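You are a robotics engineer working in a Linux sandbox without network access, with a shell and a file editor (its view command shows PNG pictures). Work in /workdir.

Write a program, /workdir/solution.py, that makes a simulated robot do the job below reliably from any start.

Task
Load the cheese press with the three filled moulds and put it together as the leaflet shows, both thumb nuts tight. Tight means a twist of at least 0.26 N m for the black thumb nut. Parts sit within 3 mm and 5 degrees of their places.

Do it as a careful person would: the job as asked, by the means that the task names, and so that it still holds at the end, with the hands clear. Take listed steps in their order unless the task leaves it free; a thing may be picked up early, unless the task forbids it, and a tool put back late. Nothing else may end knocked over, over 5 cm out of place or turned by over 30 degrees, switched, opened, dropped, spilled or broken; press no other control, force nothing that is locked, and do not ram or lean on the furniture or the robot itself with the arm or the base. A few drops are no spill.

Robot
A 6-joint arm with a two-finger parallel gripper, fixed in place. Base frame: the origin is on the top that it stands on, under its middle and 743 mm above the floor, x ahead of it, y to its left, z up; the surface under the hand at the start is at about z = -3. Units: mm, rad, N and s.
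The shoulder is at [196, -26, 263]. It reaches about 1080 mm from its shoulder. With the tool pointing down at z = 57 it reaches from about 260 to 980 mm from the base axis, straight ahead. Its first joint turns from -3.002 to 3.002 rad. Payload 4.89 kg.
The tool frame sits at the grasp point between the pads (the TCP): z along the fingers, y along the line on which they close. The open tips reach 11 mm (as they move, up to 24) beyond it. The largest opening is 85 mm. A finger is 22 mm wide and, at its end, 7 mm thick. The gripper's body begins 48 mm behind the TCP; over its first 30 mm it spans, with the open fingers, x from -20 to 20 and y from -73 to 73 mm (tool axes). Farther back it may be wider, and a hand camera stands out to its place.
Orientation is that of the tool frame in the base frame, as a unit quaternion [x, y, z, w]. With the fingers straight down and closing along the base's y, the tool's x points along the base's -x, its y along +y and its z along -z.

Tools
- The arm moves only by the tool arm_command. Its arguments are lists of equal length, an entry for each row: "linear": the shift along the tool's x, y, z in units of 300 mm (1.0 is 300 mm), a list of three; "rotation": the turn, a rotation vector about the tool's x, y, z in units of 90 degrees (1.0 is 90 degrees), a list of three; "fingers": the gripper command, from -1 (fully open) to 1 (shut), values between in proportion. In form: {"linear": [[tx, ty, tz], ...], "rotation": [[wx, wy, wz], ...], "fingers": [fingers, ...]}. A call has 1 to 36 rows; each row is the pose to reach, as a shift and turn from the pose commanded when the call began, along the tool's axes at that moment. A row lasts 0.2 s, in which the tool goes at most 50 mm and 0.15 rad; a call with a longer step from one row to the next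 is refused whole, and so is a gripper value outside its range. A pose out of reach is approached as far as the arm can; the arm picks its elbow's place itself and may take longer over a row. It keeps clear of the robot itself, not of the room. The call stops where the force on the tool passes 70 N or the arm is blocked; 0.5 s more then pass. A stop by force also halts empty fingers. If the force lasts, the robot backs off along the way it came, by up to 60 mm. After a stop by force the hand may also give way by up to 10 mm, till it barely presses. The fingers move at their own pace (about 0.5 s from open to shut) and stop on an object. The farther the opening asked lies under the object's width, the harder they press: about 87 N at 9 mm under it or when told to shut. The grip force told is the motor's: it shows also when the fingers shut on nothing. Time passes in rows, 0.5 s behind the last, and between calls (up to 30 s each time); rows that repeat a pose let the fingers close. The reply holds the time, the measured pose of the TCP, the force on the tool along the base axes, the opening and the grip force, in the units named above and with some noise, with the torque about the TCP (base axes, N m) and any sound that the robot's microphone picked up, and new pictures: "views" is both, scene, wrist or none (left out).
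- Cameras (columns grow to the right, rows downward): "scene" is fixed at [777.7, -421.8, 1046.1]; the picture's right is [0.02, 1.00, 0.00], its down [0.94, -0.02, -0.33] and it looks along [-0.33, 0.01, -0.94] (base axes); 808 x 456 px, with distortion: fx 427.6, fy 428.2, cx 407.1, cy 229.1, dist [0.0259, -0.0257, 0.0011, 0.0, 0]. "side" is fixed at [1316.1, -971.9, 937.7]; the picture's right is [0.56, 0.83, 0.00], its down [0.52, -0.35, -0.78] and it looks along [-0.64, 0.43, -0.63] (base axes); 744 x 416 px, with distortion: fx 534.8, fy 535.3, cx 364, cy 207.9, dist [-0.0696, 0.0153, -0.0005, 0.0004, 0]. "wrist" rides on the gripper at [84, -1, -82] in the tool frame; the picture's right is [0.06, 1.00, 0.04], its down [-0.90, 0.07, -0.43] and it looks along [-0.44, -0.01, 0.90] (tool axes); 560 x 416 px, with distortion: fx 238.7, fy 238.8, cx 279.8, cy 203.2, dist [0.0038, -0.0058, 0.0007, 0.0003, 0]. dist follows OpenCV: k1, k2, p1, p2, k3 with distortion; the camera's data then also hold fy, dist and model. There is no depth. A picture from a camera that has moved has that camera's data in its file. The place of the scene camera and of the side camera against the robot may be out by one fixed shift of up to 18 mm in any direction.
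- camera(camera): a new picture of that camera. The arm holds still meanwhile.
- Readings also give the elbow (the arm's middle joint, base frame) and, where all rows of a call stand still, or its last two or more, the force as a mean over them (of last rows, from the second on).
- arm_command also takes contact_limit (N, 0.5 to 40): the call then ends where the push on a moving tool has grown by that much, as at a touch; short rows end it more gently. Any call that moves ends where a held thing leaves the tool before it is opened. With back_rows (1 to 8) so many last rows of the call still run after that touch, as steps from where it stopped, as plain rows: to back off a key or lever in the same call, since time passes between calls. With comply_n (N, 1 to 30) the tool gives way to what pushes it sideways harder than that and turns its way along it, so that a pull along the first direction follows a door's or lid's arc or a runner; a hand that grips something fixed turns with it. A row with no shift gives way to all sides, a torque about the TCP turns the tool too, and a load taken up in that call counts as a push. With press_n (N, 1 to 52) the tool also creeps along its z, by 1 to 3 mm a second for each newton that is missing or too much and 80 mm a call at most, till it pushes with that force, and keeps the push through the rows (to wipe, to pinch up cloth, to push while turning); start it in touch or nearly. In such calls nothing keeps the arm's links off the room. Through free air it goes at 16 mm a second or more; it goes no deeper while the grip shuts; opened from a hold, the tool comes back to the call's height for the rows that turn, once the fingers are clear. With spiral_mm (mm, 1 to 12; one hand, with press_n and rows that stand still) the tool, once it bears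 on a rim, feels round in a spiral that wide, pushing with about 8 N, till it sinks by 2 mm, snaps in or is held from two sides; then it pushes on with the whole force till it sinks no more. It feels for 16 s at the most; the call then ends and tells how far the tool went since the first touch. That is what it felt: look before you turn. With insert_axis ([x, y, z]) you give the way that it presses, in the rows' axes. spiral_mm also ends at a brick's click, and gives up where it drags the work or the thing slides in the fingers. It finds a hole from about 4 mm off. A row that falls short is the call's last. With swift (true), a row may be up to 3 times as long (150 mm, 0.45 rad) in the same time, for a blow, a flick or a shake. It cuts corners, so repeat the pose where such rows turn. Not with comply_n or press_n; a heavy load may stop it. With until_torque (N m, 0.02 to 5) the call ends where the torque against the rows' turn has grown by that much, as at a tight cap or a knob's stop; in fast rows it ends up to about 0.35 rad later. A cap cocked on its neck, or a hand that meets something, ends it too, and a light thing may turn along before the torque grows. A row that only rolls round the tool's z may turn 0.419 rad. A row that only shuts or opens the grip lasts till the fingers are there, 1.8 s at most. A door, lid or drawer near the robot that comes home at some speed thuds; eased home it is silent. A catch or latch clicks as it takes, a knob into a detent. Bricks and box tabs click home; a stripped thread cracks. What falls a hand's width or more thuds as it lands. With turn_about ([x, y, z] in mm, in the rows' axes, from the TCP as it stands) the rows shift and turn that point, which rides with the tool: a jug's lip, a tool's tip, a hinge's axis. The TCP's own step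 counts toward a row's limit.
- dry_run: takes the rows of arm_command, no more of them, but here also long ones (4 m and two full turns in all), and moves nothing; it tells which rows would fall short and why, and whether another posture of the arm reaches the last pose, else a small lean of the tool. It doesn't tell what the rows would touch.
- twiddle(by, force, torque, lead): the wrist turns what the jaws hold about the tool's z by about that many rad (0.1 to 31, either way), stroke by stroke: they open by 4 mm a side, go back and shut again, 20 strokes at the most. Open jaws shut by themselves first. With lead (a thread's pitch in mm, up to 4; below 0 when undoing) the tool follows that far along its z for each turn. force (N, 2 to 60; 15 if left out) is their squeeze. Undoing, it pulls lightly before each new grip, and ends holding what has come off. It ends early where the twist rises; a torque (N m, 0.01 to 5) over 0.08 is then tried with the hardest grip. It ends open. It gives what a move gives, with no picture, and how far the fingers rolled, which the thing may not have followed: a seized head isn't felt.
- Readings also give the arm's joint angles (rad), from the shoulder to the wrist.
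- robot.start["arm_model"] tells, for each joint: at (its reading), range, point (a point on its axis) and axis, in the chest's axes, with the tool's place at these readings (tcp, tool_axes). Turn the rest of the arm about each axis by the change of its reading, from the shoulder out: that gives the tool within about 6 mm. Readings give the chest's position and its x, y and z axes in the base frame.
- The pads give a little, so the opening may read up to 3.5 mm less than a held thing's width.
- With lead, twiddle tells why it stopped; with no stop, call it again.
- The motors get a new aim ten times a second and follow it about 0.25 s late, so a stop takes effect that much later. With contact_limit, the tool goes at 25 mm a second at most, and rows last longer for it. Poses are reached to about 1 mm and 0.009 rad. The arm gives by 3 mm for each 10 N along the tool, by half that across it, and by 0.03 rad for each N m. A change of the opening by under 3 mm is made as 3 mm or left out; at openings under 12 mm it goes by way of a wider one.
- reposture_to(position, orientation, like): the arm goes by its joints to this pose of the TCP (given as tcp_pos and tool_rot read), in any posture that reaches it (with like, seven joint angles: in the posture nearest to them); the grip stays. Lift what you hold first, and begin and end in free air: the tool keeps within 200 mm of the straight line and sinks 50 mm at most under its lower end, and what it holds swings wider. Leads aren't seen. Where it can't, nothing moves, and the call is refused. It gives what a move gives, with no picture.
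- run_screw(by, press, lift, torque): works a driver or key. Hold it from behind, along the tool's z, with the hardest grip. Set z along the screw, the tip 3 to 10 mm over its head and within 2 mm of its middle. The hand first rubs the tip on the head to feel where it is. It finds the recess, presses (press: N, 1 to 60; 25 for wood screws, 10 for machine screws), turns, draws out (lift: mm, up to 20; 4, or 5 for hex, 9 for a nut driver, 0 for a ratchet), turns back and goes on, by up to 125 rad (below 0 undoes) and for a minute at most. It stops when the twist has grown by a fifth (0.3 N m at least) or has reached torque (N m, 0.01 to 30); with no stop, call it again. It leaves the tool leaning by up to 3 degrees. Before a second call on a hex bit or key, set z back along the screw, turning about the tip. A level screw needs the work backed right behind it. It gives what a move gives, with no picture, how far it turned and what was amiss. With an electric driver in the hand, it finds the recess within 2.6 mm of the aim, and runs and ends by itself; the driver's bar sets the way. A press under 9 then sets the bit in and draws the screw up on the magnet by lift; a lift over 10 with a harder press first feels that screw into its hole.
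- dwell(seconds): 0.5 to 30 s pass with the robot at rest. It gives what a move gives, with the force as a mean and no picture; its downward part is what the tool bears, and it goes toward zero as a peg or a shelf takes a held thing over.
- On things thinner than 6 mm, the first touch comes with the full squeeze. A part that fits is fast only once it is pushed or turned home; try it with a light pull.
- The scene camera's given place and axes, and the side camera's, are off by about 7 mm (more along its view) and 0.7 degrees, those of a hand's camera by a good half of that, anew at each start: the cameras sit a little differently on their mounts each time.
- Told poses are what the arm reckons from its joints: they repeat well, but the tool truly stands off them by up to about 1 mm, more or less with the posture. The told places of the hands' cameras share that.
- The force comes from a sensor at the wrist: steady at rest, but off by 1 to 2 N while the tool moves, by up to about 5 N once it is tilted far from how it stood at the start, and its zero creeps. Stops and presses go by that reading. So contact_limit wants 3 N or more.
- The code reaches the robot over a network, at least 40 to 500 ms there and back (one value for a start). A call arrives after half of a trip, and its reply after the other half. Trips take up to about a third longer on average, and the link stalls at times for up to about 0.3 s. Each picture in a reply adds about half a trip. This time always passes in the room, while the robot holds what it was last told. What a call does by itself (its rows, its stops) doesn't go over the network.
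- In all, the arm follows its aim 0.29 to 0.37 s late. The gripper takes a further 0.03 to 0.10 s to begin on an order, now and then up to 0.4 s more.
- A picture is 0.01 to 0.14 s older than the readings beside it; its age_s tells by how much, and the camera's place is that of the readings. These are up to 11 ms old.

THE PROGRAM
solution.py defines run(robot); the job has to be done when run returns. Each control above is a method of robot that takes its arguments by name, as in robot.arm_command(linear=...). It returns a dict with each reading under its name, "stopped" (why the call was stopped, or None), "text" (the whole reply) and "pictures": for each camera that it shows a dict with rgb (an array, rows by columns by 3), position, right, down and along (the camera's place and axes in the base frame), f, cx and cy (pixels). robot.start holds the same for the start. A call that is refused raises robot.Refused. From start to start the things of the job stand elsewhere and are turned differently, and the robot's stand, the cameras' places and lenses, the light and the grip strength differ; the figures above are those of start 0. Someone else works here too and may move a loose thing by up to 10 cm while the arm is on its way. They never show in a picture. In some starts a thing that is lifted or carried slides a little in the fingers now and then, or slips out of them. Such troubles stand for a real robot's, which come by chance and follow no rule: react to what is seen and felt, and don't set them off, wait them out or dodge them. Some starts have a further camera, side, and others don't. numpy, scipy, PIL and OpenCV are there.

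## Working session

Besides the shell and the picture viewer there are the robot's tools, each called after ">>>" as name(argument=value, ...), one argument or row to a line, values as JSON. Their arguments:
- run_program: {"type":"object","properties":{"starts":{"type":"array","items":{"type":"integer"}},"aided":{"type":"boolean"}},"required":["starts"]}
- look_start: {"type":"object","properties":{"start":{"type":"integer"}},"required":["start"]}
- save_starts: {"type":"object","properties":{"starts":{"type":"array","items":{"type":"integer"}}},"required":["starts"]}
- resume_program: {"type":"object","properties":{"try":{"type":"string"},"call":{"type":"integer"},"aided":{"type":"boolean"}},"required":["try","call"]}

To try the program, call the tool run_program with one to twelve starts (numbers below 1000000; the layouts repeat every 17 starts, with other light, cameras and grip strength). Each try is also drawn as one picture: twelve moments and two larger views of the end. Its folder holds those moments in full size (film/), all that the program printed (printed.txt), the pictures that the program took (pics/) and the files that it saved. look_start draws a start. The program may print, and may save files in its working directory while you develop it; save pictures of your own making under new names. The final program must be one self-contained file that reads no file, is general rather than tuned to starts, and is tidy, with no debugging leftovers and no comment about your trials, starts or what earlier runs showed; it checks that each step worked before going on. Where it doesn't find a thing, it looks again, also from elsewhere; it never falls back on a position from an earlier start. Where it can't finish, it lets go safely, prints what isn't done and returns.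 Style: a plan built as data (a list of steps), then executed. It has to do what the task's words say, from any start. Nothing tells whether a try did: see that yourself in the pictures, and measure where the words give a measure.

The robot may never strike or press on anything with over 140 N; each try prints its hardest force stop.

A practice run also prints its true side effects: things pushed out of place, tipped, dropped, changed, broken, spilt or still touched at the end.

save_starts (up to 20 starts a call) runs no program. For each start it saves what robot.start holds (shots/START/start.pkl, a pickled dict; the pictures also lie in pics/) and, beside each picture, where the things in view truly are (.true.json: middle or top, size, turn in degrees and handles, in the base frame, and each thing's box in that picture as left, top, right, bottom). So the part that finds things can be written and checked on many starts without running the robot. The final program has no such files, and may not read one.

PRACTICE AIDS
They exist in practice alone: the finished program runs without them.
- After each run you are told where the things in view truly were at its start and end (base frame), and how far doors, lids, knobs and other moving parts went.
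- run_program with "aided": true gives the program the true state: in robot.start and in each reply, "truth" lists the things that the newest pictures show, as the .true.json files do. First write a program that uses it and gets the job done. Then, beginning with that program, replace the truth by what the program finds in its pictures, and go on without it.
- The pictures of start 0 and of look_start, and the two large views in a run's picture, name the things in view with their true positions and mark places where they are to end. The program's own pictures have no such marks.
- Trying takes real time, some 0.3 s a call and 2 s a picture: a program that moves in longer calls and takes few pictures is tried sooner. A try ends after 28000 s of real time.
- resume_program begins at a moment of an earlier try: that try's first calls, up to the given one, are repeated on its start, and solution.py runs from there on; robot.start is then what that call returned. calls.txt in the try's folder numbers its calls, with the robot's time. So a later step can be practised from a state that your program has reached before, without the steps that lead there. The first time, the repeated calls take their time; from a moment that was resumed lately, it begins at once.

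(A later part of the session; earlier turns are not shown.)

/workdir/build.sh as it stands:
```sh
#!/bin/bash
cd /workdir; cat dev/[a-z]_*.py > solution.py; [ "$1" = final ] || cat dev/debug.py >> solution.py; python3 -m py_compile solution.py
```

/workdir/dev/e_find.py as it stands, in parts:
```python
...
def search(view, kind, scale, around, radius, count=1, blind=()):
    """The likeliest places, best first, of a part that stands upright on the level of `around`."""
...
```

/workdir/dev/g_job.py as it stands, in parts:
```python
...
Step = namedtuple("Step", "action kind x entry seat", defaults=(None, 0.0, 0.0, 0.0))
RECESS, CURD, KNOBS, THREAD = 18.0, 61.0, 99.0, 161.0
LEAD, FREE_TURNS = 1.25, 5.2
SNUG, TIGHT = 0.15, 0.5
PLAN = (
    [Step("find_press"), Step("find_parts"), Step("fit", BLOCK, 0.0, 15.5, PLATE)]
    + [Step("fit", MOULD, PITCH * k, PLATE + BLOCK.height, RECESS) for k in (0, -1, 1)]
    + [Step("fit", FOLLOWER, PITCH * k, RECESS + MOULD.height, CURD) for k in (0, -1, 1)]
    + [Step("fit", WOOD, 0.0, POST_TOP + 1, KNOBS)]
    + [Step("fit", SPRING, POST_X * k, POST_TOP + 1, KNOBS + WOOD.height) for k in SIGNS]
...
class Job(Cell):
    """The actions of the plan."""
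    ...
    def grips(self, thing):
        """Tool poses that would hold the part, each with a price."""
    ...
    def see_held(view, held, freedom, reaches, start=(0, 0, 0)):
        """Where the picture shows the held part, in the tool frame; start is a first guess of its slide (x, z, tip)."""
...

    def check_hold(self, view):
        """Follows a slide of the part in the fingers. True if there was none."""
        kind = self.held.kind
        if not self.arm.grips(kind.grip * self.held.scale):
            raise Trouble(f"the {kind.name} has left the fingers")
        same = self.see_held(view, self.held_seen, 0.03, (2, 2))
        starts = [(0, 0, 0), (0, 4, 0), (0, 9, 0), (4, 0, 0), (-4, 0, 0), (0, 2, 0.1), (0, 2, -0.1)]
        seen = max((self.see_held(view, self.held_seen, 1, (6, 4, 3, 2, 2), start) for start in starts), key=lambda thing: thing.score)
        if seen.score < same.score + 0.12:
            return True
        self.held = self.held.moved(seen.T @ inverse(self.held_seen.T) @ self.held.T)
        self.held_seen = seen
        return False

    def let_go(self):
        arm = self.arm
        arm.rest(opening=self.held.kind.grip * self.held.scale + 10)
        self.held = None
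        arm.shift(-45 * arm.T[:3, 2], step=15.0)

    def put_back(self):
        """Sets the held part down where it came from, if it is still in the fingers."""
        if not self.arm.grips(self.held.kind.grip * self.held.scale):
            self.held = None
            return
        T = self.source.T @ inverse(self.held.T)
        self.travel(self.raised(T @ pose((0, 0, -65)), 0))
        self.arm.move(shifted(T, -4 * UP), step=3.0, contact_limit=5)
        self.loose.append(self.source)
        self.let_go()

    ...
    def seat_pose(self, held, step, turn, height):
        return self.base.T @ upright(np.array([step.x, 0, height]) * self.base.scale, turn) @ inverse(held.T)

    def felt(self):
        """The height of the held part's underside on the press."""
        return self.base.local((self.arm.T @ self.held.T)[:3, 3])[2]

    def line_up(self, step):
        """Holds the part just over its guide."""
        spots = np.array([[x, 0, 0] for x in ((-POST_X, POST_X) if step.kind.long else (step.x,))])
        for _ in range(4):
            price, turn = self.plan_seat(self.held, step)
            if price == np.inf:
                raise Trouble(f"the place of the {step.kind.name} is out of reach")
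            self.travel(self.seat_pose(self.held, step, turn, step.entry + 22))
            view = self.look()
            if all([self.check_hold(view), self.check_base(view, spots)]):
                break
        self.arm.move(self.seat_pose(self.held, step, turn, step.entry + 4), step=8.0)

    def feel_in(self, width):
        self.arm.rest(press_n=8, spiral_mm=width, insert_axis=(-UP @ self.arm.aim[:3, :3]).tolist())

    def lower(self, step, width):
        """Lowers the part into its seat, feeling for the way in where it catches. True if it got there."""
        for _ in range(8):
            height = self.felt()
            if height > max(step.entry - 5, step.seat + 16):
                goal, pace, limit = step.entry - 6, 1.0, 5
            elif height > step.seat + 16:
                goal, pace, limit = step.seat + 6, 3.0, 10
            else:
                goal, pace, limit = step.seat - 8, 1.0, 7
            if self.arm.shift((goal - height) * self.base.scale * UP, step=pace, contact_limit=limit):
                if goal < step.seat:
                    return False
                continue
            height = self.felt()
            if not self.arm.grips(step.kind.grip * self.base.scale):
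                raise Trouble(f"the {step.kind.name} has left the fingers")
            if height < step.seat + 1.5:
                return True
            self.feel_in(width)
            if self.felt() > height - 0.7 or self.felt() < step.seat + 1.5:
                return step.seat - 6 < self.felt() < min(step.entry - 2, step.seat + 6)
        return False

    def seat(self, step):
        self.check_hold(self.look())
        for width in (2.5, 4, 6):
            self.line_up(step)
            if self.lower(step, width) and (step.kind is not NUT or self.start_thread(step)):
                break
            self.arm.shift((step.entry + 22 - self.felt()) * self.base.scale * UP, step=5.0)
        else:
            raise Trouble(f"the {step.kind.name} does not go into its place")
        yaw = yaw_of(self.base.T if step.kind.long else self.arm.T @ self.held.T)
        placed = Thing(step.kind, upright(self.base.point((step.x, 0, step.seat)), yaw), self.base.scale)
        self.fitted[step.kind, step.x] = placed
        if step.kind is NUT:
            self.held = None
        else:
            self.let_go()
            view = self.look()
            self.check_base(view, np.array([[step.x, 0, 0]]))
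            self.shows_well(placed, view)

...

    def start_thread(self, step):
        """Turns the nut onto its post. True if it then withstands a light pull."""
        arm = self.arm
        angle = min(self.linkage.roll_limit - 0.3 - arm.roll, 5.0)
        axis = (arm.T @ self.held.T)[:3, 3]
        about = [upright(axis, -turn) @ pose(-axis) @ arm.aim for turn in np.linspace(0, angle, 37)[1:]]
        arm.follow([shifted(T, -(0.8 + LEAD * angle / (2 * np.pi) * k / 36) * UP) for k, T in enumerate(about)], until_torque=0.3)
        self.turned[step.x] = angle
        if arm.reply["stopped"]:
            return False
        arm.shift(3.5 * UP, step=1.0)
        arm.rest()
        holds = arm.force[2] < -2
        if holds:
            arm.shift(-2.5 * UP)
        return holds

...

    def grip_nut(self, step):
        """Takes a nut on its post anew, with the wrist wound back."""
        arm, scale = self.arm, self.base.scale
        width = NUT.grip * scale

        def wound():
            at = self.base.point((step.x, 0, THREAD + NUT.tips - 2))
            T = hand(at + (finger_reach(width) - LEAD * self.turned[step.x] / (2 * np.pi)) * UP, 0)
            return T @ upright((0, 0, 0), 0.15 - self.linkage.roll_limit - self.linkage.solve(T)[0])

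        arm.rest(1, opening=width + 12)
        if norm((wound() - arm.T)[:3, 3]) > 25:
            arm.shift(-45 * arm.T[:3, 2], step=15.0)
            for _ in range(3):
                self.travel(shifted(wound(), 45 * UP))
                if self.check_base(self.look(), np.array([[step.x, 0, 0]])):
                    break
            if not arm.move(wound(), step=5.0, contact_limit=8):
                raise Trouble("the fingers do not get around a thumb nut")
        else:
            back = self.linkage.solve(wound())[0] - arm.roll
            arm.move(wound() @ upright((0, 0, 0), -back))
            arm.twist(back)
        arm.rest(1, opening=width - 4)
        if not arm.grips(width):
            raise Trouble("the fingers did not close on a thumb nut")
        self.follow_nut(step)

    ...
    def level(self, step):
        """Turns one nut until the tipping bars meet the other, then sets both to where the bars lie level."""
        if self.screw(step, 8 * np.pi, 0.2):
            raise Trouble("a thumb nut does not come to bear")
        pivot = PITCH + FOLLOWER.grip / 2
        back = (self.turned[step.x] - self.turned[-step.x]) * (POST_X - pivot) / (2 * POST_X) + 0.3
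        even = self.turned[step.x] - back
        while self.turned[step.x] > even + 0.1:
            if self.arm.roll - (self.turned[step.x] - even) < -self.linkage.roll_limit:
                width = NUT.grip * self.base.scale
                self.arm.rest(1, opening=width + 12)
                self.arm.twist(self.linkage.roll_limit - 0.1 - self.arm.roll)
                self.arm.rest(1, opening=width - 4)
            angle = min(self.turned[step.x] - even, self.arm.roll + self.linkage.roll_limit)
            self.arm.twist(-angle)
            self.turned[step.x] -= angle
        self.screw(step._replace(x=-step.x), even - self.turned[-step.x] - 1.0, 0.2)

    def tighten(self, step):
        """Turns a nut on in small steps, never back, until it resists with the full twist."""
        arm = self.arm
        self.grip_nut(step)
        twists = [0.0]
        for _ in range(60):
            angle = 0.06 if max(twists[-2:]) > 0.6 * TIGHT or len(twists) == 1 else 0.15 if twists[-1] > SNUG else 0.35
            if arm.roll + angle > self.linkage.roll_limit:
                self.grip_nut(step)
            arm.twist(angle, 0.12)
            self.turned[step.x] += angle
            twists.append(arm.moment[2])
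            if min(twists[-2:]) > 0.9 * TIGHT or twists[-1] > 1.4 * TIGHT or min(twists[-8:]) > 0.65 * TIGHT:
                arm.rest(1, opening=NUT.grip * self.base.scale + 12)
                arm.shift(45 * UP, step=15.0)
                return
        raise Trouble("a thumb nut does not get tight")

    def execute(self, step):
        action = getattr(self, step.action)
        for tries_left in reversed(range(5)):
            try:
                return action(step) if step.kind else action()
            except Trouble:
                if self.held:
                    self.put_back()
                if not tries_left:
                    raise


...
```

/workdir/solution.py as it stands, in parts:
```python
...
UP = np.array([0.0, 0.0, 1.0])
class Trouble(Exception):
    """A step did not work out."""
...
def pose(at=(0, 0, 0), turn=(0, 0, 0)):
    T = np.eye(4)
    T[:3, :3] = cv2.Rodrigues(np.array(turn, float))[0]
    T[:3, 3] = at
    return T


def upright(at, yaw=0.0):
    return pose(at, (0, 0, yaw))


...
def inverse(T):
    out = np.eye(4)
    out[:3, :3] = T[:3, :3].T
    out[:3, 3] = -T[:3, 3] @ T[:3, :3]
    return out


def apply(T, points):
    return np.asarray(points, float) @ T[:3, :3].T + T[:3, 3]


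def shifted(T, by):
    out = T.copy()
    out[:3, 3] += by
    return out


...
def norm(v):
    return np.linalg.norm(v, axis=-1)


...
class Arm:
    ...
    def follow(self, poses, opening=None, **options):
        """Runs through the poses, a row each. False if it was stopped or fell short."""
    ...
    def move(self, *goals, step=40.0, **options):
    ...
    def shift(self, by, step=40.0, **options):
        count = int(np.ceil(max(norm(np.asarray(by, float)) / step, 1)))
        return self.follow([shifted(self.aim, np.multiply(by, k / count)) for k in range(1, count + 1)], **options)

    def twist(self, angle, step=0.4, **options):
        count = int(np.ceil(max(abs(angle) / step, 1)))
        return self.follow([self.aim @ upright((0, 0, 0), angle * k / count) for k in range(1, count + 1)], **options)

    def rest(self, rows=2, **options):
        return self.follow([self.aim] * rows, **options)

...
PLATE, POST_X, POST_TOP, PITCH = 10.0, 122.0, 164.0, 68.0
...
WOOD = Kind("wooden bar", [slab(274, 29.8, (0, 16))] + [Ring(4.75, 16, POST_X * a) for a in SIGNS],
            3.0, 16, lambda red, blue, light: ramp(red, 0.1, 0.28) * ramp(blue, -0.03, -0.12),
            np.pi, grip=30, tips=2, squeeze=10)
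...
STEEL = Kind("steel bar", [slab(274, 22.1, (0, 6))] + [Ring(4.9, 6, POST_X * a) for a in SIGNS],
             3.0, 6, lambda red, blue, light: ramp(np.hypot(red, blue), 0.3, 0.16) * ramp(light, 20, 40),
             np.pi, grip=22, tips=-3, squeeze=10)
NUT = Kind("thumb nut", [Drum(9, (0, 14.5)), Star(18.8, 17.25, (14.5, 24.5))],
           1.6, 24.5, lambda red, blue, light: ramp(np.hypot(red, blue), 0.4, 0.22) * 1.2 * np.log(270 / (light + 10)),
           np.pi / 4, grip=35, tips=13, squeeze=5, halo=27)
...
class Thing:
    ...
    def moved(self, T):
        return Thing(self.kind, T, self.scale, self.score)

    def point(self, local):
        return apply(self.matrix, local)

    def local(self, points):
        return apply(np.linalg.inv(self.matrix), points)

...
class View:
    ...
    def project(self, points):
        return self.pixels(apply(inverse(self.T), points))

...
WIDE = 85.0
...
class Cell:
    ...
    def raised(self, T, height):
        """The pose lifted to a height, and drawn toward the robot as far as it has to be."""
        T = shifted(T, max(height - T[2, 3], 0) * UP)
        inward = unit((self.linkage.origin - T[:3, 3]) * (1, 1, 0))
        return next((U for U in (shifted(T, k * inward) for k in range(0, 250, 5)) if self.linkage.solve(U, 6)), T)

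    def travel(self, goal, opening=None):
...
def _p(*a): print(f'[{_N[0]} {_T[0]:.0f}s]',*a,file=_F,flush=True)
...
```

```bash
cd /workdir; for s in 0 3 15; do echo == $s; f=runs/016_start$s/dbg.txt; grep -E "TRUTH|lowered|TOP|TROUBLE|heard" $f | sed -E "s/^\[[0-9]+ [0-9]+s\] +//; s/\('base'[^)]*\),? ?//; s/\.0//g; s/TRUTH //; s/, \('nut', \[-?[0-9], [^)]*\)//; s/\('nut', \[-?[0-9], [^)]*\),? ?//; s/'nut', //g; s/stroke//; s/ F \[.*//; s/ +/ /g; s/, /,/g" | tr '\n' ';' | cut -c1-1500; echo; python3 - $f <<'E'
import re,sys
L=open(sys.argv[1]).read().split('\n'); out=[]
for l in L:
    m=re.search(r'roll (\S+) F .* M \[\S+ \S+ (\S+)\] o (\S+) (\S+)',l)
    if m and float(m[4])>58: out.append(f'{m[1]}:{m[2]}')
    elif 'TRUTH stop' in l or 'undone' in l: out.append('|')
print(' '.join(out))
E
done
```

```text
== 0
. 36 {'contact_limit': 4} [533.7,-468.1,29.8] roll -2.777;. 15 {'contact_limit': 7} [422.9,-492.6,180.3] roll -1.988;lowered True thumb nut [ 0.17 0.63 -3.39];on [([145,169],155,0)] {-122: 0.74}; [([144,168],-167,0)] {-122: 1.63}; [([143,167],-127,0)] {-122: 2.52}; [([142,166],-88,0)] {-122: 3.42}; [([141,165],-49,0)] {-122: 4.31}; [([140,164],-10,0)] {-122: 5.2};. 15 {'until_torque': 0.15} [422,-494.3,172.9] roll -2.248; [([140,164],-27,0)] {-122: 5.29};stop [([140,164],-44,0)] {-122: 5.34};undone [([140,164],-30,0)] {-122: 5.34};. 30 {'contact_limit': 4} [422.7,-494.3,188.1] roll -2.796;TOP 179.85838202009398 0.9311255965690125;. 14 {'contact_limit': 7} [646.8,-448.6,180.8] roll -279;lowered True thumb nut [-03 0.28 -2.24];on [([140,164],-30,0),([146,170],69,0)] {-122: 5.34,122: 0.76}; [([140,164],-30,0),([145,169],108,0)] {-122: 5.34,122: 1.65}; [([140,164],-30,0),([144,168],147,0)] {-122: 5.34,122: 2.54}; [([140,164],-30,0),([143,167],-174,0)] {-122: 5.34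,122: 3.43}; [([140,164],-30,0),([142,166],-135,0)] {-122: 5.34,122: 4.32}; [([140,164],-30,0),([140,165],-96,0)] {-122: 5.34,122: 5.21};. 15 {'until_torque': 0.15} [647.3,-448.7,173.2] roll -2.382; [([140,164],-31,0),([140,165],-111,0)] {-122: 5.34,122: 5.28};stop [([140,164],-31,0),([140,165],-124,0)] {-122: 5.34,122: 5.32};undone [([140,164],-31,0),([140,165],-110,0)] {-122: 5.34,122: 5.32};. 30 {'contact_limit': 4} [646.9,-448.7,188.8] roll -2.843;TOP 180.61008864511626 0.9311255965690125;

-2.852:-0.01 -2.831:0.12 -2.8:0.13 -2.772:0.15 -2.742:0.16 -2.712:0.16 -2.679:0.18 -2.648:0.18 -2.627:0.18 -2.595:0.19 -2.569:0.27 -2.548:0.74 | -2.548:0.33 -2.55:0.03 -2.553:-0.18 -2.564:-0.19 -2.576:-0.18 -2.588:-0.18 -2.641:-0.18 -2.688:-0.17 -2.738:-0.12 -2.789:-0.13 | -2.847:0.01 -2.824:0.13 -2.793:0.15 -2.759:0.16 -2.726:0.18 -2.7:0.17 -2.67:0.18 -2.639:0.18 -2.611:0.18 -2.599:0.9 | -2.599:0.65 -2.601:0.11 -2.602:-0.16 -2.613:-0.16 -2.625:-0.17 -2.639:-0.17 -2.69:-0.16 -2.742:-0.15 -2.793:-0.14 -2.845:-0.13 |
== 3
. 36 {'contact_limit': 4} [524.9,-297.4,33.2] roll -1.456;. 16 {'contact_limit': 7} [602.6,-401.5,207.4] roll -1.911;lowered True thumb nut [-03 -07 -1.32];on [([171,199],38,0)] {-122: 0.73}; [([170,198],77,0)] {-122: 1.62}; [([169,197],116,0)] {-122: 2.51}; [([167,195],155,0)] {-122: 3.4}; [([166,194],-165,0)] {-122: 4.29}; [([165,193],-126,0)] {-122: 5.18}; [([164,192],-87,0)] {-122: 68};. 15 {'until_torque': 0.15} [603.1,-401.9,196.8] roll 0.869; [([163,191],70,0)] {-122: 6.66};stop [([163,191],56,0)] {-122: 6.71};undone [([163,191],69,0)] {-122: 6.71};. 30 {'contact_limit': 4} [603,-402.1,214.7] roll -2.806;TOP 179.94581214296073 1670790574093578;. 16 {'contact_limit': 7} [447.6,-191.3,208.7] roll -1.932;lowered True thumb nut [ 0.88 0.19 -0.47];on [([171,199],-77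,0),([163,191],69,0)] {-122: 6.71,122: 0.73}; [([170,198],-37,0),([163,191],69,0)] {-122: 6.71,122: 1.63}; [([169,197],3,0),([163,191],69,0)] {-122: 6.71,122: 2.52}; [([168,196],43,0),([163,191],69,0)] {-122: 6.71,122: 3.41}; [([167,195],84,0),([163,191],69,0)] {-122: 6.71,122: 4.3}; [([166,193],124,0),([163,191],69,0)] {-122: 6.71,122: 5.19}; [([164,192],165,0),([163,191],69,0)] {-122: 6.71,122: 68};. 15 {'until_torque': 0.15} [447.9,-194.3,197.7] roll 2.719; [([164,191],-50,0),([163,191],69,0)] {-122: 6.71,122: 6.96};stop [([164,191],-58,0),([163,191],69,0)] {-122: 6.71,122: 6.99};undone [([164,191],-45,0),([163,191],69,0)] {-122: 6.71,122: 6.99};. 30 {'contact_limit': 4} [446.6,-193.4,215.5] roll -2.922;TOP 18

-2.826:0.01 -2.805:0.18 -2.779:0.2 -2.749:0.2 -2.719:0.23 -2.69:0.24 -2.66:0.23 -2.63:0.25 -2.602:0.23 -2.574:0.3 -2.573:1.37 | -2.573:0.88 -2.573:0.67 -2.573:0.27 -2.576:-0.16 -2.587:-0.2 -2.597:-0.21 -2.649:-0.21 -2.697:-0.21 -2.747:-0.16 -2.798:-0.14 | -2.829:0.0 -2.808:0.21 -2.777:0.23 -2.749:0.23 -2.719:0.24 -2.688:0.23 -2.688:1.11 | -2.688:0.91 -2.69:0.53 -2.69:0.33 -2.693:-0.13 -2.704:-0.22 -2.716:-0.2 -2.761:-0.2 -2.81:-0.19 -2.864:-0.17 -2.913:-0.17 |
== 15
. 36 {'contact_limit': 4} [539.8,-329.1,34.3] roll -2.63;. 15 {'contact_limit': 7} [425,-354.4,190.2] roll -1.965;lowered True thumb nut [-04 0.76 -2.64];on [([152,177],13,0)] {-122: 0.74}; [([151,176],53,0)] {-122: 1.63}; [([150,175],91,0)] {-122: 2.52}; [([149,174],130,0)] {-122: 3.41}; [([148,173],170,0)] {-122: 4.3};. 15 {'until_torque': 0.15} [425,-356.9,182.6] roll 1.747; [([147,172],-75,0)] {-122: 53};stop [([147,172],-93,0)] {-122: 59};undone [([147,172],-79,0)] {-122: 59};. 30 {'contact_limit': 4} [423.4,-358,197] roll -2.8;TOP 179.73073911667967 0.9577729471841221;. 14 {'contact_limit': 7}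 [651.3,-303.8,191.2] roll -244;lowered True thumb nut [ 0.48 0.59 -1.41];on [([147,172],-79,0),([153,178],-43,0)] {-122: 59,122: 0.75}; [([147,172],-79,0),([152,177],-5,0)] {-122: 59,122: 1.64}; [([147,172],-79,0),([151,176],34,0)] {-122: 59,122: 2.53}; [([147,172],-79,0),([150,175],74,0)] {-122: 59,122: 3.42}; [([147,172],-79,0),([149,174],113,0)] {-122: 59,122: 4.32};. 15 {'until_torque': 0.15} [650.2,-308.2,182.6] roll 1.581; [([147,172],-80,0),([148,173],-122,0)] {-122: 59,122: 52};stop [([147,172],-80,0),([148,173],-143,0)] {-122: 59,122: 59};undone [([147,172],-80,0),([148,173],-129,0)] {-122: 59,122: 59};. 30 {'contact_limit': 4} [651,-307.2,197.8] roll -2.707;TOP 180.56598429345522 0.9577729471841221;

| | | |
```

```bash
cd /workdir; c(){ sed -E 's/stopped in row/row/; s/^\[([0-9]+) [0-9]+s\] +\. /\1 /; s/roll //; s/, /,/g; s/\{.until_torque.: 0.15\}/UT/' | cut -c1-120; }; f=runs/016_start15/dbg.txt; n=$(grep -n "torque grew" $f | head -1 | cut -d: -f1); sed -n "$((n-1)),$((n+34))p" $f | grep -v TRUTH | c; echo; f=runs/016_start3/dbg.txt; n=$(grep -n "torque grew" $f | head -1 | cut -d: -f1); sed -n "$((n-1)),$((n+20))p" $f | grep -v TRUTH | c; grep until_torque $f | c | awk '{print $8}' | tr '\n' ' '
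```

```text
75 1  [423.8,-357.4,182.8] -2.827 F [-0.3,0.5,0.3] M [-0.06,-0.02,0.01] o 34.3 29.8  
76 15 UT [425.0,-356.9,182.6] 1.747 F [-0.7,3.7,0.3] M [-0.2,-0.04,-0.08] o 34.3 25.5 STOP row 14: the torque grew by th
[76 179s] screw False {-122.0: 5.03}
78 1  [425.0,-357.2,182.6] 1.684 F [0.1,0.7,0.1] M [-0.11,0.04,0.01] o 45.1 0.1  
79 2  [423.4,-357.5,181.3] 1.623 F [1.0,0.4,-0.2] M [-0.07,0.17,0.0] o 45.1 0.0  
80 12  [423.6,-357.6,181.8] -2.885 F [-0.8,-0.2,-0.4] M [0.03,-0.08,0.01] o 45.1 0.0  
81 1  [423.2,-357.8,182.0] -2.885 F [-0.3,-0.1,0.2] M [0.01,0.01,0.0] o 34.3 26.4  
82 1  [423.2,-357.8,182.0] -2.885 F [-0.2,-0.2,0.0] M [0.03,0.01,0.0] o 34.3 43.8  
83 1  [423.2,-357.8,182.0] -2.862 F [0.6,-0.1,0.4] M [0.02,0.12,0.12] o 34.3 43.3  
84 1  [423.2,-357.8,182.0] -2.831 F [0.2,0.2,0.6] M [-0.03,0.06,0.13] o 34.3 43.9  
85 1  [423.2,-357.8,182.0] -2.798 F [0.8,-0.3,0.5] M [0.05,0.13,0.14] o 34.3 43.6  
86 1  [423.2,-357.8,182.0] -2.773 F [0.0,-0.2,-0.1] M [0.03,0.04,0.17] o 34.3 43.7  
87 1  [423.2,-357.8,182.0] -2.742 F [0.0,0.5,0.2] M [-0.07,0.03,0.17] o 34.3 43.6  
88 1  [423.2,-357.8,182.0] -2.712 F [-0.5,0.6,0.5] M [-0.08,-0.02,0.19] o 34.3 43.6  
89 1  [423.2,-357.8,182.0] -2.681 F [0.5,-0.1,0.0] M [0.01,0.11,0.19] o 34.3 43.5  
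90 1  [423.2,-357.8,182.0] -2.651 F [0.0,0.1,0.5] M [-0.03,0.03,0.21] o 34.3 43.4  
91 1  [423.2,-357.8,182.0] -2.623 F [-0.1,0.3,-0.1] M [-0.05,0.03,0.22] o 34.3 44.1  
92 1  [423.2,-357.8,182.0] -2.594 F [-0.1,0.4,1.0] M [-0.08,0.04,0.2] o 34.3 43.7  
93 1  [423.2,-357.8,182.0] -2.564 F [-0.3,0.5,-0.3] M [-0.09,-0.01,0.22] o 34.3 43.9  
94 1  [423.2,-357.8,182.0] -2.541 F [-1.0,0.6,-0.5] M [-0.1,-0.08,0.42] o 34.3 43.9  
96 1  [423.2,-357.8,182.0] -2.541 F [-0.7,1.0,-0.5] M [-0.13,-0.05,0.06] o 34.3 43.9  
97 1  [423.2,-357.8,182.0] -2.543 F [-0.5,0.7,-0.2] M [-0.1,-0.06,-0.19] o 34.3 43.3  
98 1  [423.2,-357.8,182.0] -2.555 F [-0.3,1.0,-0.1] M [-0.13,-0.03,-0.19] o 34.3 43.2  
99 1  [423.2,-357.8,182.0] -2.567 F [0.9,0.3,0.1] M [-0.03,0.12,-0.19] o 34.3 43.5  
100 1  [423.2,-357.8,182.0] -2.578 F [0.5,0.4,0.1] M [-0.05,0.07,-0.19] o 34.3 43.8  
101 1  [423.2,-357.8,182.0] -2.59 F [-0.2,0.5,0.1] M [-0.06,-0.04,-0.19] o 34.3 43.9  
102 1  [423.2,-357.8,182.0] -2.635 F [0.2,0.5,0.6] M [-0.06,0.02,-0.19] o 34.3 43.6  
103 1  [423.2,-357.8,182.0] -2.688 F [1.0,0.6,0.1] M [-0.07,0.14,-0.17] o 34.3 43.4  
104 1  [423.2,-357.8,182.0] -2.738 F [0.3,1.0,0.6] M [-0.15,0.04,-0.14] o 34.3 43.7  
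105 1  [423.2,-357.8,182.0] -2.791 F [0.3,1.1,0.0] M [-0.15,0.04,-0.12] o 34.3 43.2  
107 1  [423.2,-357.8,182.0] -2.8 F [0.7,0.6,-0.2] M [-0.1,0.12,0.02] o 60.0 0.1  
108 1  [423.2,-358.0,211.6] -2.8 F [0.1,0.2,-0.1] M [-0.02,0.03,-0.01] o 60.0 0.1  
109 1  [423.4,-358.0,211.4] -2.8 F [0.0,0.4,-0.2] M [-0.05,0.02,0.0] o 11.5 0.0  

87 1  [603.4,-401.8,197.4] -2.827 F [0.5,0.1,0.7] M [-0.01,0.0,0.02] o 38.4 36.3  
88 15 UT [603.1,-401.9,196.8] 0.869 F [-2.1,0.4,0.2] M [0.01,-0.02,-0.15] o 37.9 33.2 STOP row 12: the torque grew by th
[88 208s] screw False {-122.0: 6.66}
90 1  [603.1,-401.9,196.7] 0.859 F [-0.3,0.0,0.0] M [0.04,-0.05,0.0] o 49.9 0.1  
91 2  [603.1,-401.9,196.8] 0.859 F [-0.4,0.1,0.2] M [0.04,-0.08,0.0] o 49.9 0.1  
92 10  [603.1,-401.8,195.9] -2.838 F [0.2,-0.3,-0.2] M [0.07,0.02,0.01] o 49.9 0.0  
93 1  [602.8,-402.0,196.2] -2.827 F [-1.9,-0.7,1.4] M [-0.03,-0.01,0.0] o 38.4 35.9  
94 1  [602.7,-402.0,196.3] -2.826 F [-0.6,-0.2,0.9] M [-0.01,-0.05,0.01] o 38.4 83.2  
95 1  [602.7,-402.0,196.3] -2.805 F [-0.5,0.2,0.2] M [-0.02,-0.07,0.18] o 38.4 83.1  
96 1  [602.7,-402.0,196.3] -2.779 F [-0.6,-0.2,0.6] M [0.04,-0.07,0.2] o 38.4 83.3  
97 1  [602.8,-402.0,196.3] -2.749 F [-0.2,-0.2,0.6] M [0.05,-0.02,0.2] o 38.4 83.3  
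98 1  [602.8,-402.0,196.3] -2.719 F [-0.3,0.0,0.1] M [0.01,-0.02,0.23] o 38.4 82.6  
99 1  [602.8,-402.0,196.3] -2.69 F [0.1,-0.2,0.8] M [0.05,0.0,0.24] o 38.4 83.4  
100 1  [602.8,-402.0,196.2] -2.66 F [-0.1,-0.1,-0.3] M [0.05,0.02,0.23] o 38.4 84.0  
101 1  [602.8,-402.0,196.2] -2.63 F [0.2,0.0,0.6] M [0.02,0.04,0.25] o 38.4 82.9  
102 1  [602.8,-402.0,196.2] -2.602 F [0.2,0.2,0.6] M [0.0,0.04,0.23] o 38.4 82.6  
103 1  [602.8,-402.0,196.2] -2.574 F [0.1,-0.3,0.4] M [0.05,0.01,0.3] o 38.4 83.2  
104 1  [602.8,-402.0,196.2] -2.573 F [-0.3,-0.8,0.5] M [0.05,0.02,1.37] o 38.4 83.2  
106 1  [602.8,-402.0,196.2] -2.573 F [-0.2,-0.5,0.6] M [0.04,0.02,0.88] o 38.4 83.4  
107 1  [602.8,-402.0,196.2] -2.573 F [0.0,-0.3,0.4] M [0.03,0.03,0.67] o 38.4 83.1  
[-2.4,2.5,0.7] M M M M M M M [-2.4,4.1,0.3] M M M M M M M 
```

```bash
cd /workdir; c(){ sed -E 's/stopped in row/row/; s/roll //; s/, /,/g; s/\{[^}]*\}/UT/; s/\.0\b//g'; }; python3 - <<'E'
import re,ast
for run in ('009','010','011','012'):
    print('==',run); n=0
    for l in open(f'/workdir/runs/{run}_start3/dbg.txt'):
        if l.strip().startswith('[('):
            try: t=ast.literal_eval(l.strip())
            except Exception: continue
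            print('    ',[(u[0][:3],int(u[1][2]),int(u[2]),u[3]) for u in t if u[0] in('nut',)],[int(u[1][2]) for u in t if u[0]=='spring'],[u[2] for u in t if u[0]=='base']); n+=1
        elif 'until_torque' in l or 'twiddle' in l:
            m=re.search(r'\[\S+ \S+ (\S+)\] roll (\S+) .* M \[\S+ \S+ (\S+)\] o (\S+) (\S+)(.*)',l)
            if m and (float(m[5])>3 or 'twiddle' in l): print(l.split()[0],re.search(r'twiddle \{.*?\}',l)[0] if 'twiddle' in l else '',m[1],m[2],m[3],m[4],m[5],m[6][:170 if 'twiddle' in l else 25]); n+=1
        if n>26: break
E
```

```text
== 009
== 010
     [('nut', 186, -124, 0), ('nut', 21, -121, 0)] [140, 140] [-54.0]
594  203.1 2.857 0.07 38.4 48.7   
     [('nut', 185, -10, 0), ('nut', 21, -121, 0)] [140, 140] [-54.0]
606  201.5 2.857 0.03 38.4 27.9   
     [('nut', 184, 35, 0), ('nut', 21, -121, 0)] [140, 140] [-54.0]
620  199.7 2.855 0.02 38.4 33.6   
     [('nut', 183, 81, 0), ('nut', 21, -121, 0)] [140, 140] [-53.0]
634  197.9 2.852 0.03 38.4 33.3   
     [('nut', 181, 126, 0), ('nut', 21, -121, 0)] [140, 140] [-53.0]
647  196.2 2.857 0.05 38.4 33.5   
     [('nut', 180, 171, 0), ('nut', 21, -121, 0)] [140, 140] [-53.0]
659  194.5 2.85 0.04 38.4 33.5   
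     [('nut', 179, -144, 0), ('nut', 21, -121, 0)] [140, 140] [-53.0]
671  193.4 2.852 0.01 38.4 26.8   
     [('nut', 178, -99, 0), ('nut', 21, -121, 0)] [140, 140] [-53.0]
683  192.2 2.852 0.06 38.4 33.7   
     [('nut', 177, -53, 0), ('nut', 21, -121, 0)] [139, 144] [-53.0]
698  191.1 2.62 -0.04 37.9 22.7  STOP stopped in row 14: 
     [('nut', 176, 17, 0), ('nut', 21, -121, 0)] [138, 150] [-53.0]
     [('nut', 176, 7, 0), ('nut', 21, -121, 0)] [138, 150] [-53.0]
== 011
593  203.3 2.852 0.04 38.4 49.4   
604  202.8 2.854 0.05 38.4 29.4   
615  202.3 2.855 0.04 38.4 33.0   
626  200.7 2.85 0.03 38.4 33.8   
637  200.1 2.854 0.01 38.4 33.5   
649  198.6 2.852 0.05 38.4 33.3   
     [('nut', 179, -143, 0), ('nut', 21, -121, 0)] [140, 140] [-54.0]
     [('nut', 179, -143, 0), ('nut', 146, 119, 0)] [140, 140] [-54.0]
692  157.9 2.85 0.03 38.4 41.8   
     [('nut', 179, -143, 0), ('nut', 140, 165, 0)] [140, 140] [-54.0]
     [('nut', 179, -143, 0), ('nut', 18, -39, 90)] [140, 140] [-54.0]
     [('nut', 179, -143, 0), ('nut', 18, -39, 90)] [140, 140] [-54.0]
     [('nut', 179, -143, 0), ('nut', 18, -39, 90)] [140, 140] [-54.0]
     [('nut', 179, -143, 0), ('nut', 18, -39, 90)] [140, 140] [-54.0]
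     [('nut', 179, -143, 0), ('nut', 18, -39, 90)] [140, 140] [-54.0]
     [('nut', 179, -144, 0), ('nut', 18, -38, 90)] [140, 140] [-54.0]
     [('nut', 179, -144, 0), ('nut', 18, -37, 90)] [140, 140] [-55.0]
     [('nut', 179, -145, 0), ('nut', 18, -36, 90)] [140, 140] [-55.0]
     [('nut', 179, -16, 0), ('nut', 12, 153, 180)] [140, 140] [73.0]
     [('nut', 179, -16, 0), ('nut', 12, 153, 180)] [140, 140] [73.0]
     [('nut', 179, -16, 0), ('nut', 12, 153, 180)] [140, 140] [73.0]
     [('nut', 179, -16, 0), ('nut', 12, 153, 180)] [140, 140] [73.0]
     [('nut', 179, -16, 0), ('nut', 12, 153, 180)] [140, 140] [73.0]
     [('nut', 179, -16, 0), ('nut', 12, 153, 180)] [140, 140] [73.0]
     [('nut', 179, -16, 0), ('nut', 12, 153, 180)] [140, 140] [73.0]
     [('nut', 179, -16, 0), ('nut', 12, 153, 180)] [140, 140] [73.0]
     [('nut', 179, -16, 0), ('nut', 12, 153, 180)] [140, 140] [73.0]
== 012
593  203.3 2.852 0.04 38.4 49.4   
604  202.8 2.854 0.05 38.4 29.4   
615  202.3 2.855 0.04 38.4 33.0   
626  200.7 2.85 0.03 38.4 33.8   
637  200.1 2.854 0.01 38.4 33.5   
649  198.6 2.852 0.05 38.4 33.3   
     [('nut', 179, -143, 0), ('nut', 21, -121, 0)] [140, 140] [-54.0]
     [('nut', 179, -143, 0), ('nut', 186, 128, 0)] [140, 140] [-53.0]
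684  202.9 2.847 0.03 38.4 42.2   
     [('nut', 179, -143, 0), ('nut', 185, 175, 0)] [140, 140] [-53.0]
696  202.5 2.854 0.01 38.4 27.8   
     [('nut', 179, -143, 0), ('nut', 184, -140, 0)] [140, 140] [-53.0]
708  201.8 2.85 0.03 38.4 33.5   
     [('nut', 179, -143, 0), ('nut', 183, -95, 0)] [140, 140] [-53.0]
720  200.6 2.85 0.05 38.4 32.7   
     [('nut', 179, -143, 0), ('nut', 182, -50, 0)] [140, 140] [-53.0]
731  199.7 2.848 0.02 38.4 33.7   
     [('nut', 179, -143, 0), ('nut', 181, -5, 0)] [140, 140] [-53.0]
742  198.4 2.852 0.03 38.4 33.2   
     [('nut', 179, -143, 0), ('nut', 179, 41, 0)] [140, 140] [-53.0]
758  197.2 0.951 0.02 38.4 33.2   
763  197.1 2.845 0.02 38.4 33.3   
     [('nut', 179, -143, 0), ('nut', 178, 88, 0)] [140, 140] [-53.0]
779  196.8 0.887 0.02 38.4 33.3   
784  196.4 2.848 0.1 38.4 33.5   
     [('nut', 179, -143, 0), ('nut', 177, 134, 0)] [142, 140] [-53.0]
795  196.6 -2.267 -0.07 38.4 33.2  STOP stopped in row 5: t
```

```bash
cd /workdir; python3 - <<'E'
import re
p='dev/g_job.py'; s=open(p).read()
def sub(a,b):
    global s
    assert s.count(a)==1,(s.count(a),a); s=s.replace(a,b)
def method(name,new):
    global s
    m=re.search(r'    def '+name+r'\(.*?(?=\n    def |\n    @|\n    # |\n\n\ndef )',s,re.S); assert m,name
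    s=s[:m.start()]+new.strip('\n')+'\n'+s[m.end():]
sub('LEAD, FREE_TURNS = 1.25, 5.2','LEAD, FREE_TURNS = 1.25, 3.4')
sub('18.0, 61.0, 99.0, 161.0','18.0, 61.0, 99.0, 160.5')
method('check_hold','''
    def check_hold(self, view):
        """Follows a slide of the part in the fingers. True if there was none to be seen."""
        kind = self.held.kind
        if not self.arm.grips(kind.grip * self.held.scale):
            raise Trouble(f"the {kind.name} has left the fingers")
        if kind in (WOOD, STEEL):
            return True
        same = self.see_held(view, self.held_seen, 0.3, (2, 2))
        starts = [(0, 0, 0), (0, 4, 0), (0, 9, 0), (4, 0, 0), (-4, 0, 0), (0, 2, 0.1), (0, 2, -0.1)]
        seen = max((self.see_held(view, self.held_seen, 1, (6, 4, 3, 2, 2), start) for start in starts), key=lambda thing: thing.score)
        old, new = (view.project(apply(view.tool, thing.point(kind.skin))) for thing in (self.held_seen, seen))
        if seen.score < same.score + 0.15 or np.median(norm(new - old)) < 2.5:
            return True
        self.held = self.held.moved(seen.T @ inverse(self.held_seen.T) @ self.held.T)
        self.held_seen = seen
        return False
''')
method('put_back','''
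    def lift_off(self, step):
        """Draws the held part back from its guide, or leaves it there if it sticks."""
        if not self.arm.shift((step.entry + 22 - self.felt()) * self.base.scale * UP, step=3.0, contact_limit=12):
            self.let_go()
            raise Trouble(f"the {step.kind.name} sticks on its way in")

    def put_back(self):
        """Sets the held part down where it came from."""
        T = self.source.T @ inverse(self.held.T)
        self.travel(self.raised(T @ pose((0, 0, -65)), 0))
        self.arm.move(shifted(T, -4 * UP), step=3.0, contact_limit=5)
        self.loose.append(self.source)

    def clear(self):
        """Ends whatever went wrong with the hand open and lifted."""
        try:
            if self.held and self.arm.grips(self.held.kind.grip * self.held.scale):
                self.put_back()
        finally:
            self.let_go()
''')
method('let_go','''
    def let_go(self):
        arm = self.arm
        arm.rest(opening=min(arm.opening + 10, WIDE))
        self.held = None
        arm.shift(-45 * arm.T[:3, 2], step=15.0)
''')
method('lower','''
    def lower(self, step, width):
        """Lowers the part into its seat, feeling for the way in where it catches. True if it got there."""
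        seated = step.seat + min(6, 0.55 * (step.entry - step.seat))
        for _ in range(8):
            height = self.felt()
            if height > max(step.entry - 5, step.seat + 16):
                goal, pace, limit = step.entry - 6, 1.0, 5
            elif height > step.seat + 16:
                goal, pace, limit = step.seat + 10, 3.0, 10
            else:
                goal, pace, limit = step.seat - 10, 1.0, 7
            if self.arm.shift((goal - height) * self.base.scale * UP, step=pace, contact_limit=limit):
                if goal < step.seat:
                    return False
                continue
            height = self.felt()
            if not self.arm.grips(step.kind.grip * self.base.scale):
                raise Trouble(f"the {step.kind.name} has left the fingers")
            if step.kind is NUT:
                if width > 2.5:
                    self.feel_in(width - 1.5)
                return self.start_thread(step)
            if height < seated:
                return True
            self.feel_in(width)
            if self.felt() > height - 0.7 or self.felt() < seated:
                return self.felt() < min(step.entry - 2, step.seat + 11)
        return False
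''')
sub('''            if self.lower(step, width) and (step.kind is not NUT or self.start_thread(step)):
                break
            self.arm.shift((step.entry + 22 - self.felt()) * self.base.scale * UP, step=5.0)
''','''            if self.lower(step, width):
                break
            self.lift_off(step)
''')
sub('''        self.arm.move(self.seat_pose(self.held, step, turn, step.entry + 4), step=8.0)''',
    '''        self.arm.move(self.seat_pose(self.held, step, turn, step.entry + 9), step=8.0)''')
method('start_thread','''
    def start_thread(self, step):
        """Turns the nut onto its post. True if it then withstands a light pull."""
        arm, before = self.arm, self.arm.roll
        angle = min(self.linkage.roll_limit - 0.3 - before, 5.0)
        axis = (arm.T @ self.held.T)[:3, 3]
        about = [upright(axis, -turn) @ pose(-axis) @ arm.aim for turn in np.linspace(0, angle, 37)[1:]]
        arm.follow([shifted(T, -(0.8 + LEAD * angle / (2 * np.pi) * k / 36) * UP) for k, T in enumerate(about)], until_torque=0.3)
        self.turned[step.x] = angle if not arm.reply["stopped"] else arm.roll - before
        arm.shift(4 * UP, step=1.0)
        arm.rest()
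        holds = arm.force[2] < -3.5
        if holds:
            arm.shift(-3 * UP)
        return holds
''')
method('tighten','''
    def tighten(self, step):
        """Turns a nut on in small steps, never back, until it resists with the full twist."""
        arm = self.arm
        self.grip_nut(step, 10)
        twists = [0.0]
        for _ in range(70):
            angle = 0.03 if max(twists[-2:]) > SNUG or len(twists) < 3 else 0.08 if twists[-1] > 0.08 else 0.2
            if arm.roll + angle > self.linkage.roll_limit:
                self.grip_nut(step, 10)
            arm.twist(angle, 0.1)
            self.turned[step.x] += angle
            twists.append(arm.moment[2])
            if not arm.grips(NUT.grip * self.base.scale):
                raise Trouble("the fingers came off a thumb nut")
            if min(twists[-2:]) > TIGHT or twists[-1] > 1.5 * TIGHT:
                self.let_go()
                return
        raise Trouble("a thumb nut does not get tight")
''')
sub('def grip_nut(self, step):','def grip_nut(self, step, squeeze=6):')
sub('''        arm.rest(1, opening=width - 4)
        if not arm.grips(width):''','''        arm.rest(1, opening=width - squeeze)
        if not arm.grips(width):''')
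sub('''self.arm.rest(1, opening=width - 4)''','''self.arm.rest(1, opening=width - 6)''')
sub('''even - self.turned[-step.x] - 1.0, 0.2)''','''4 * np.pi * FREE_TURNS, 0.2)''')
sub('''                if self.held:
                    self.put_back()
                if not tries_left:''','''                self.clear()
                if not tries_left:''')
open(p,'w').write(s)
E
cat > dev/exp1.py <<'E'

def _truth(job,tag):
    r=job.robot.camera(camera='scene').get('truth',[])+job.robot.camera(camera='wrist').get('truth',[])
    r={(t['name'],tuple(t['centre'])):t for t in r}.values()
    _p('TRUTH',tag,[(t['name'].split()[-1],t['foot_top_z'][0],t['yaw']) for t in sorted(r,key=lambda t:(t['name'],job.base.local(t['centre'])[0])) if any(n in t['name'] for n in ('nut','base','spring'))],{k:round(float(v)/2/np.pi,2) for k,v in job.turned.items()})
def _run(robot):
    job=Job(robot); arm=job.arm
    for step in PLAN:
        job.execute(step)
        if step.kind is NUT: _truth(job,step.action)
    for k in (1,-1):
        step=Step('fit',NUT,POST_X*k); _p('=== STEP undo',k)
        job.grip_nut(step,10)
        for n in range(10): arm.twist(-0.03)
        for n in range(8): arm.twist(-0.1)
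        job.let_go(); _truth(job,'undone')
E
./build.sh; cat dev/exp1.py >> solution.py; python3 -m py_compile solution.py
```

```text
(no output)
```

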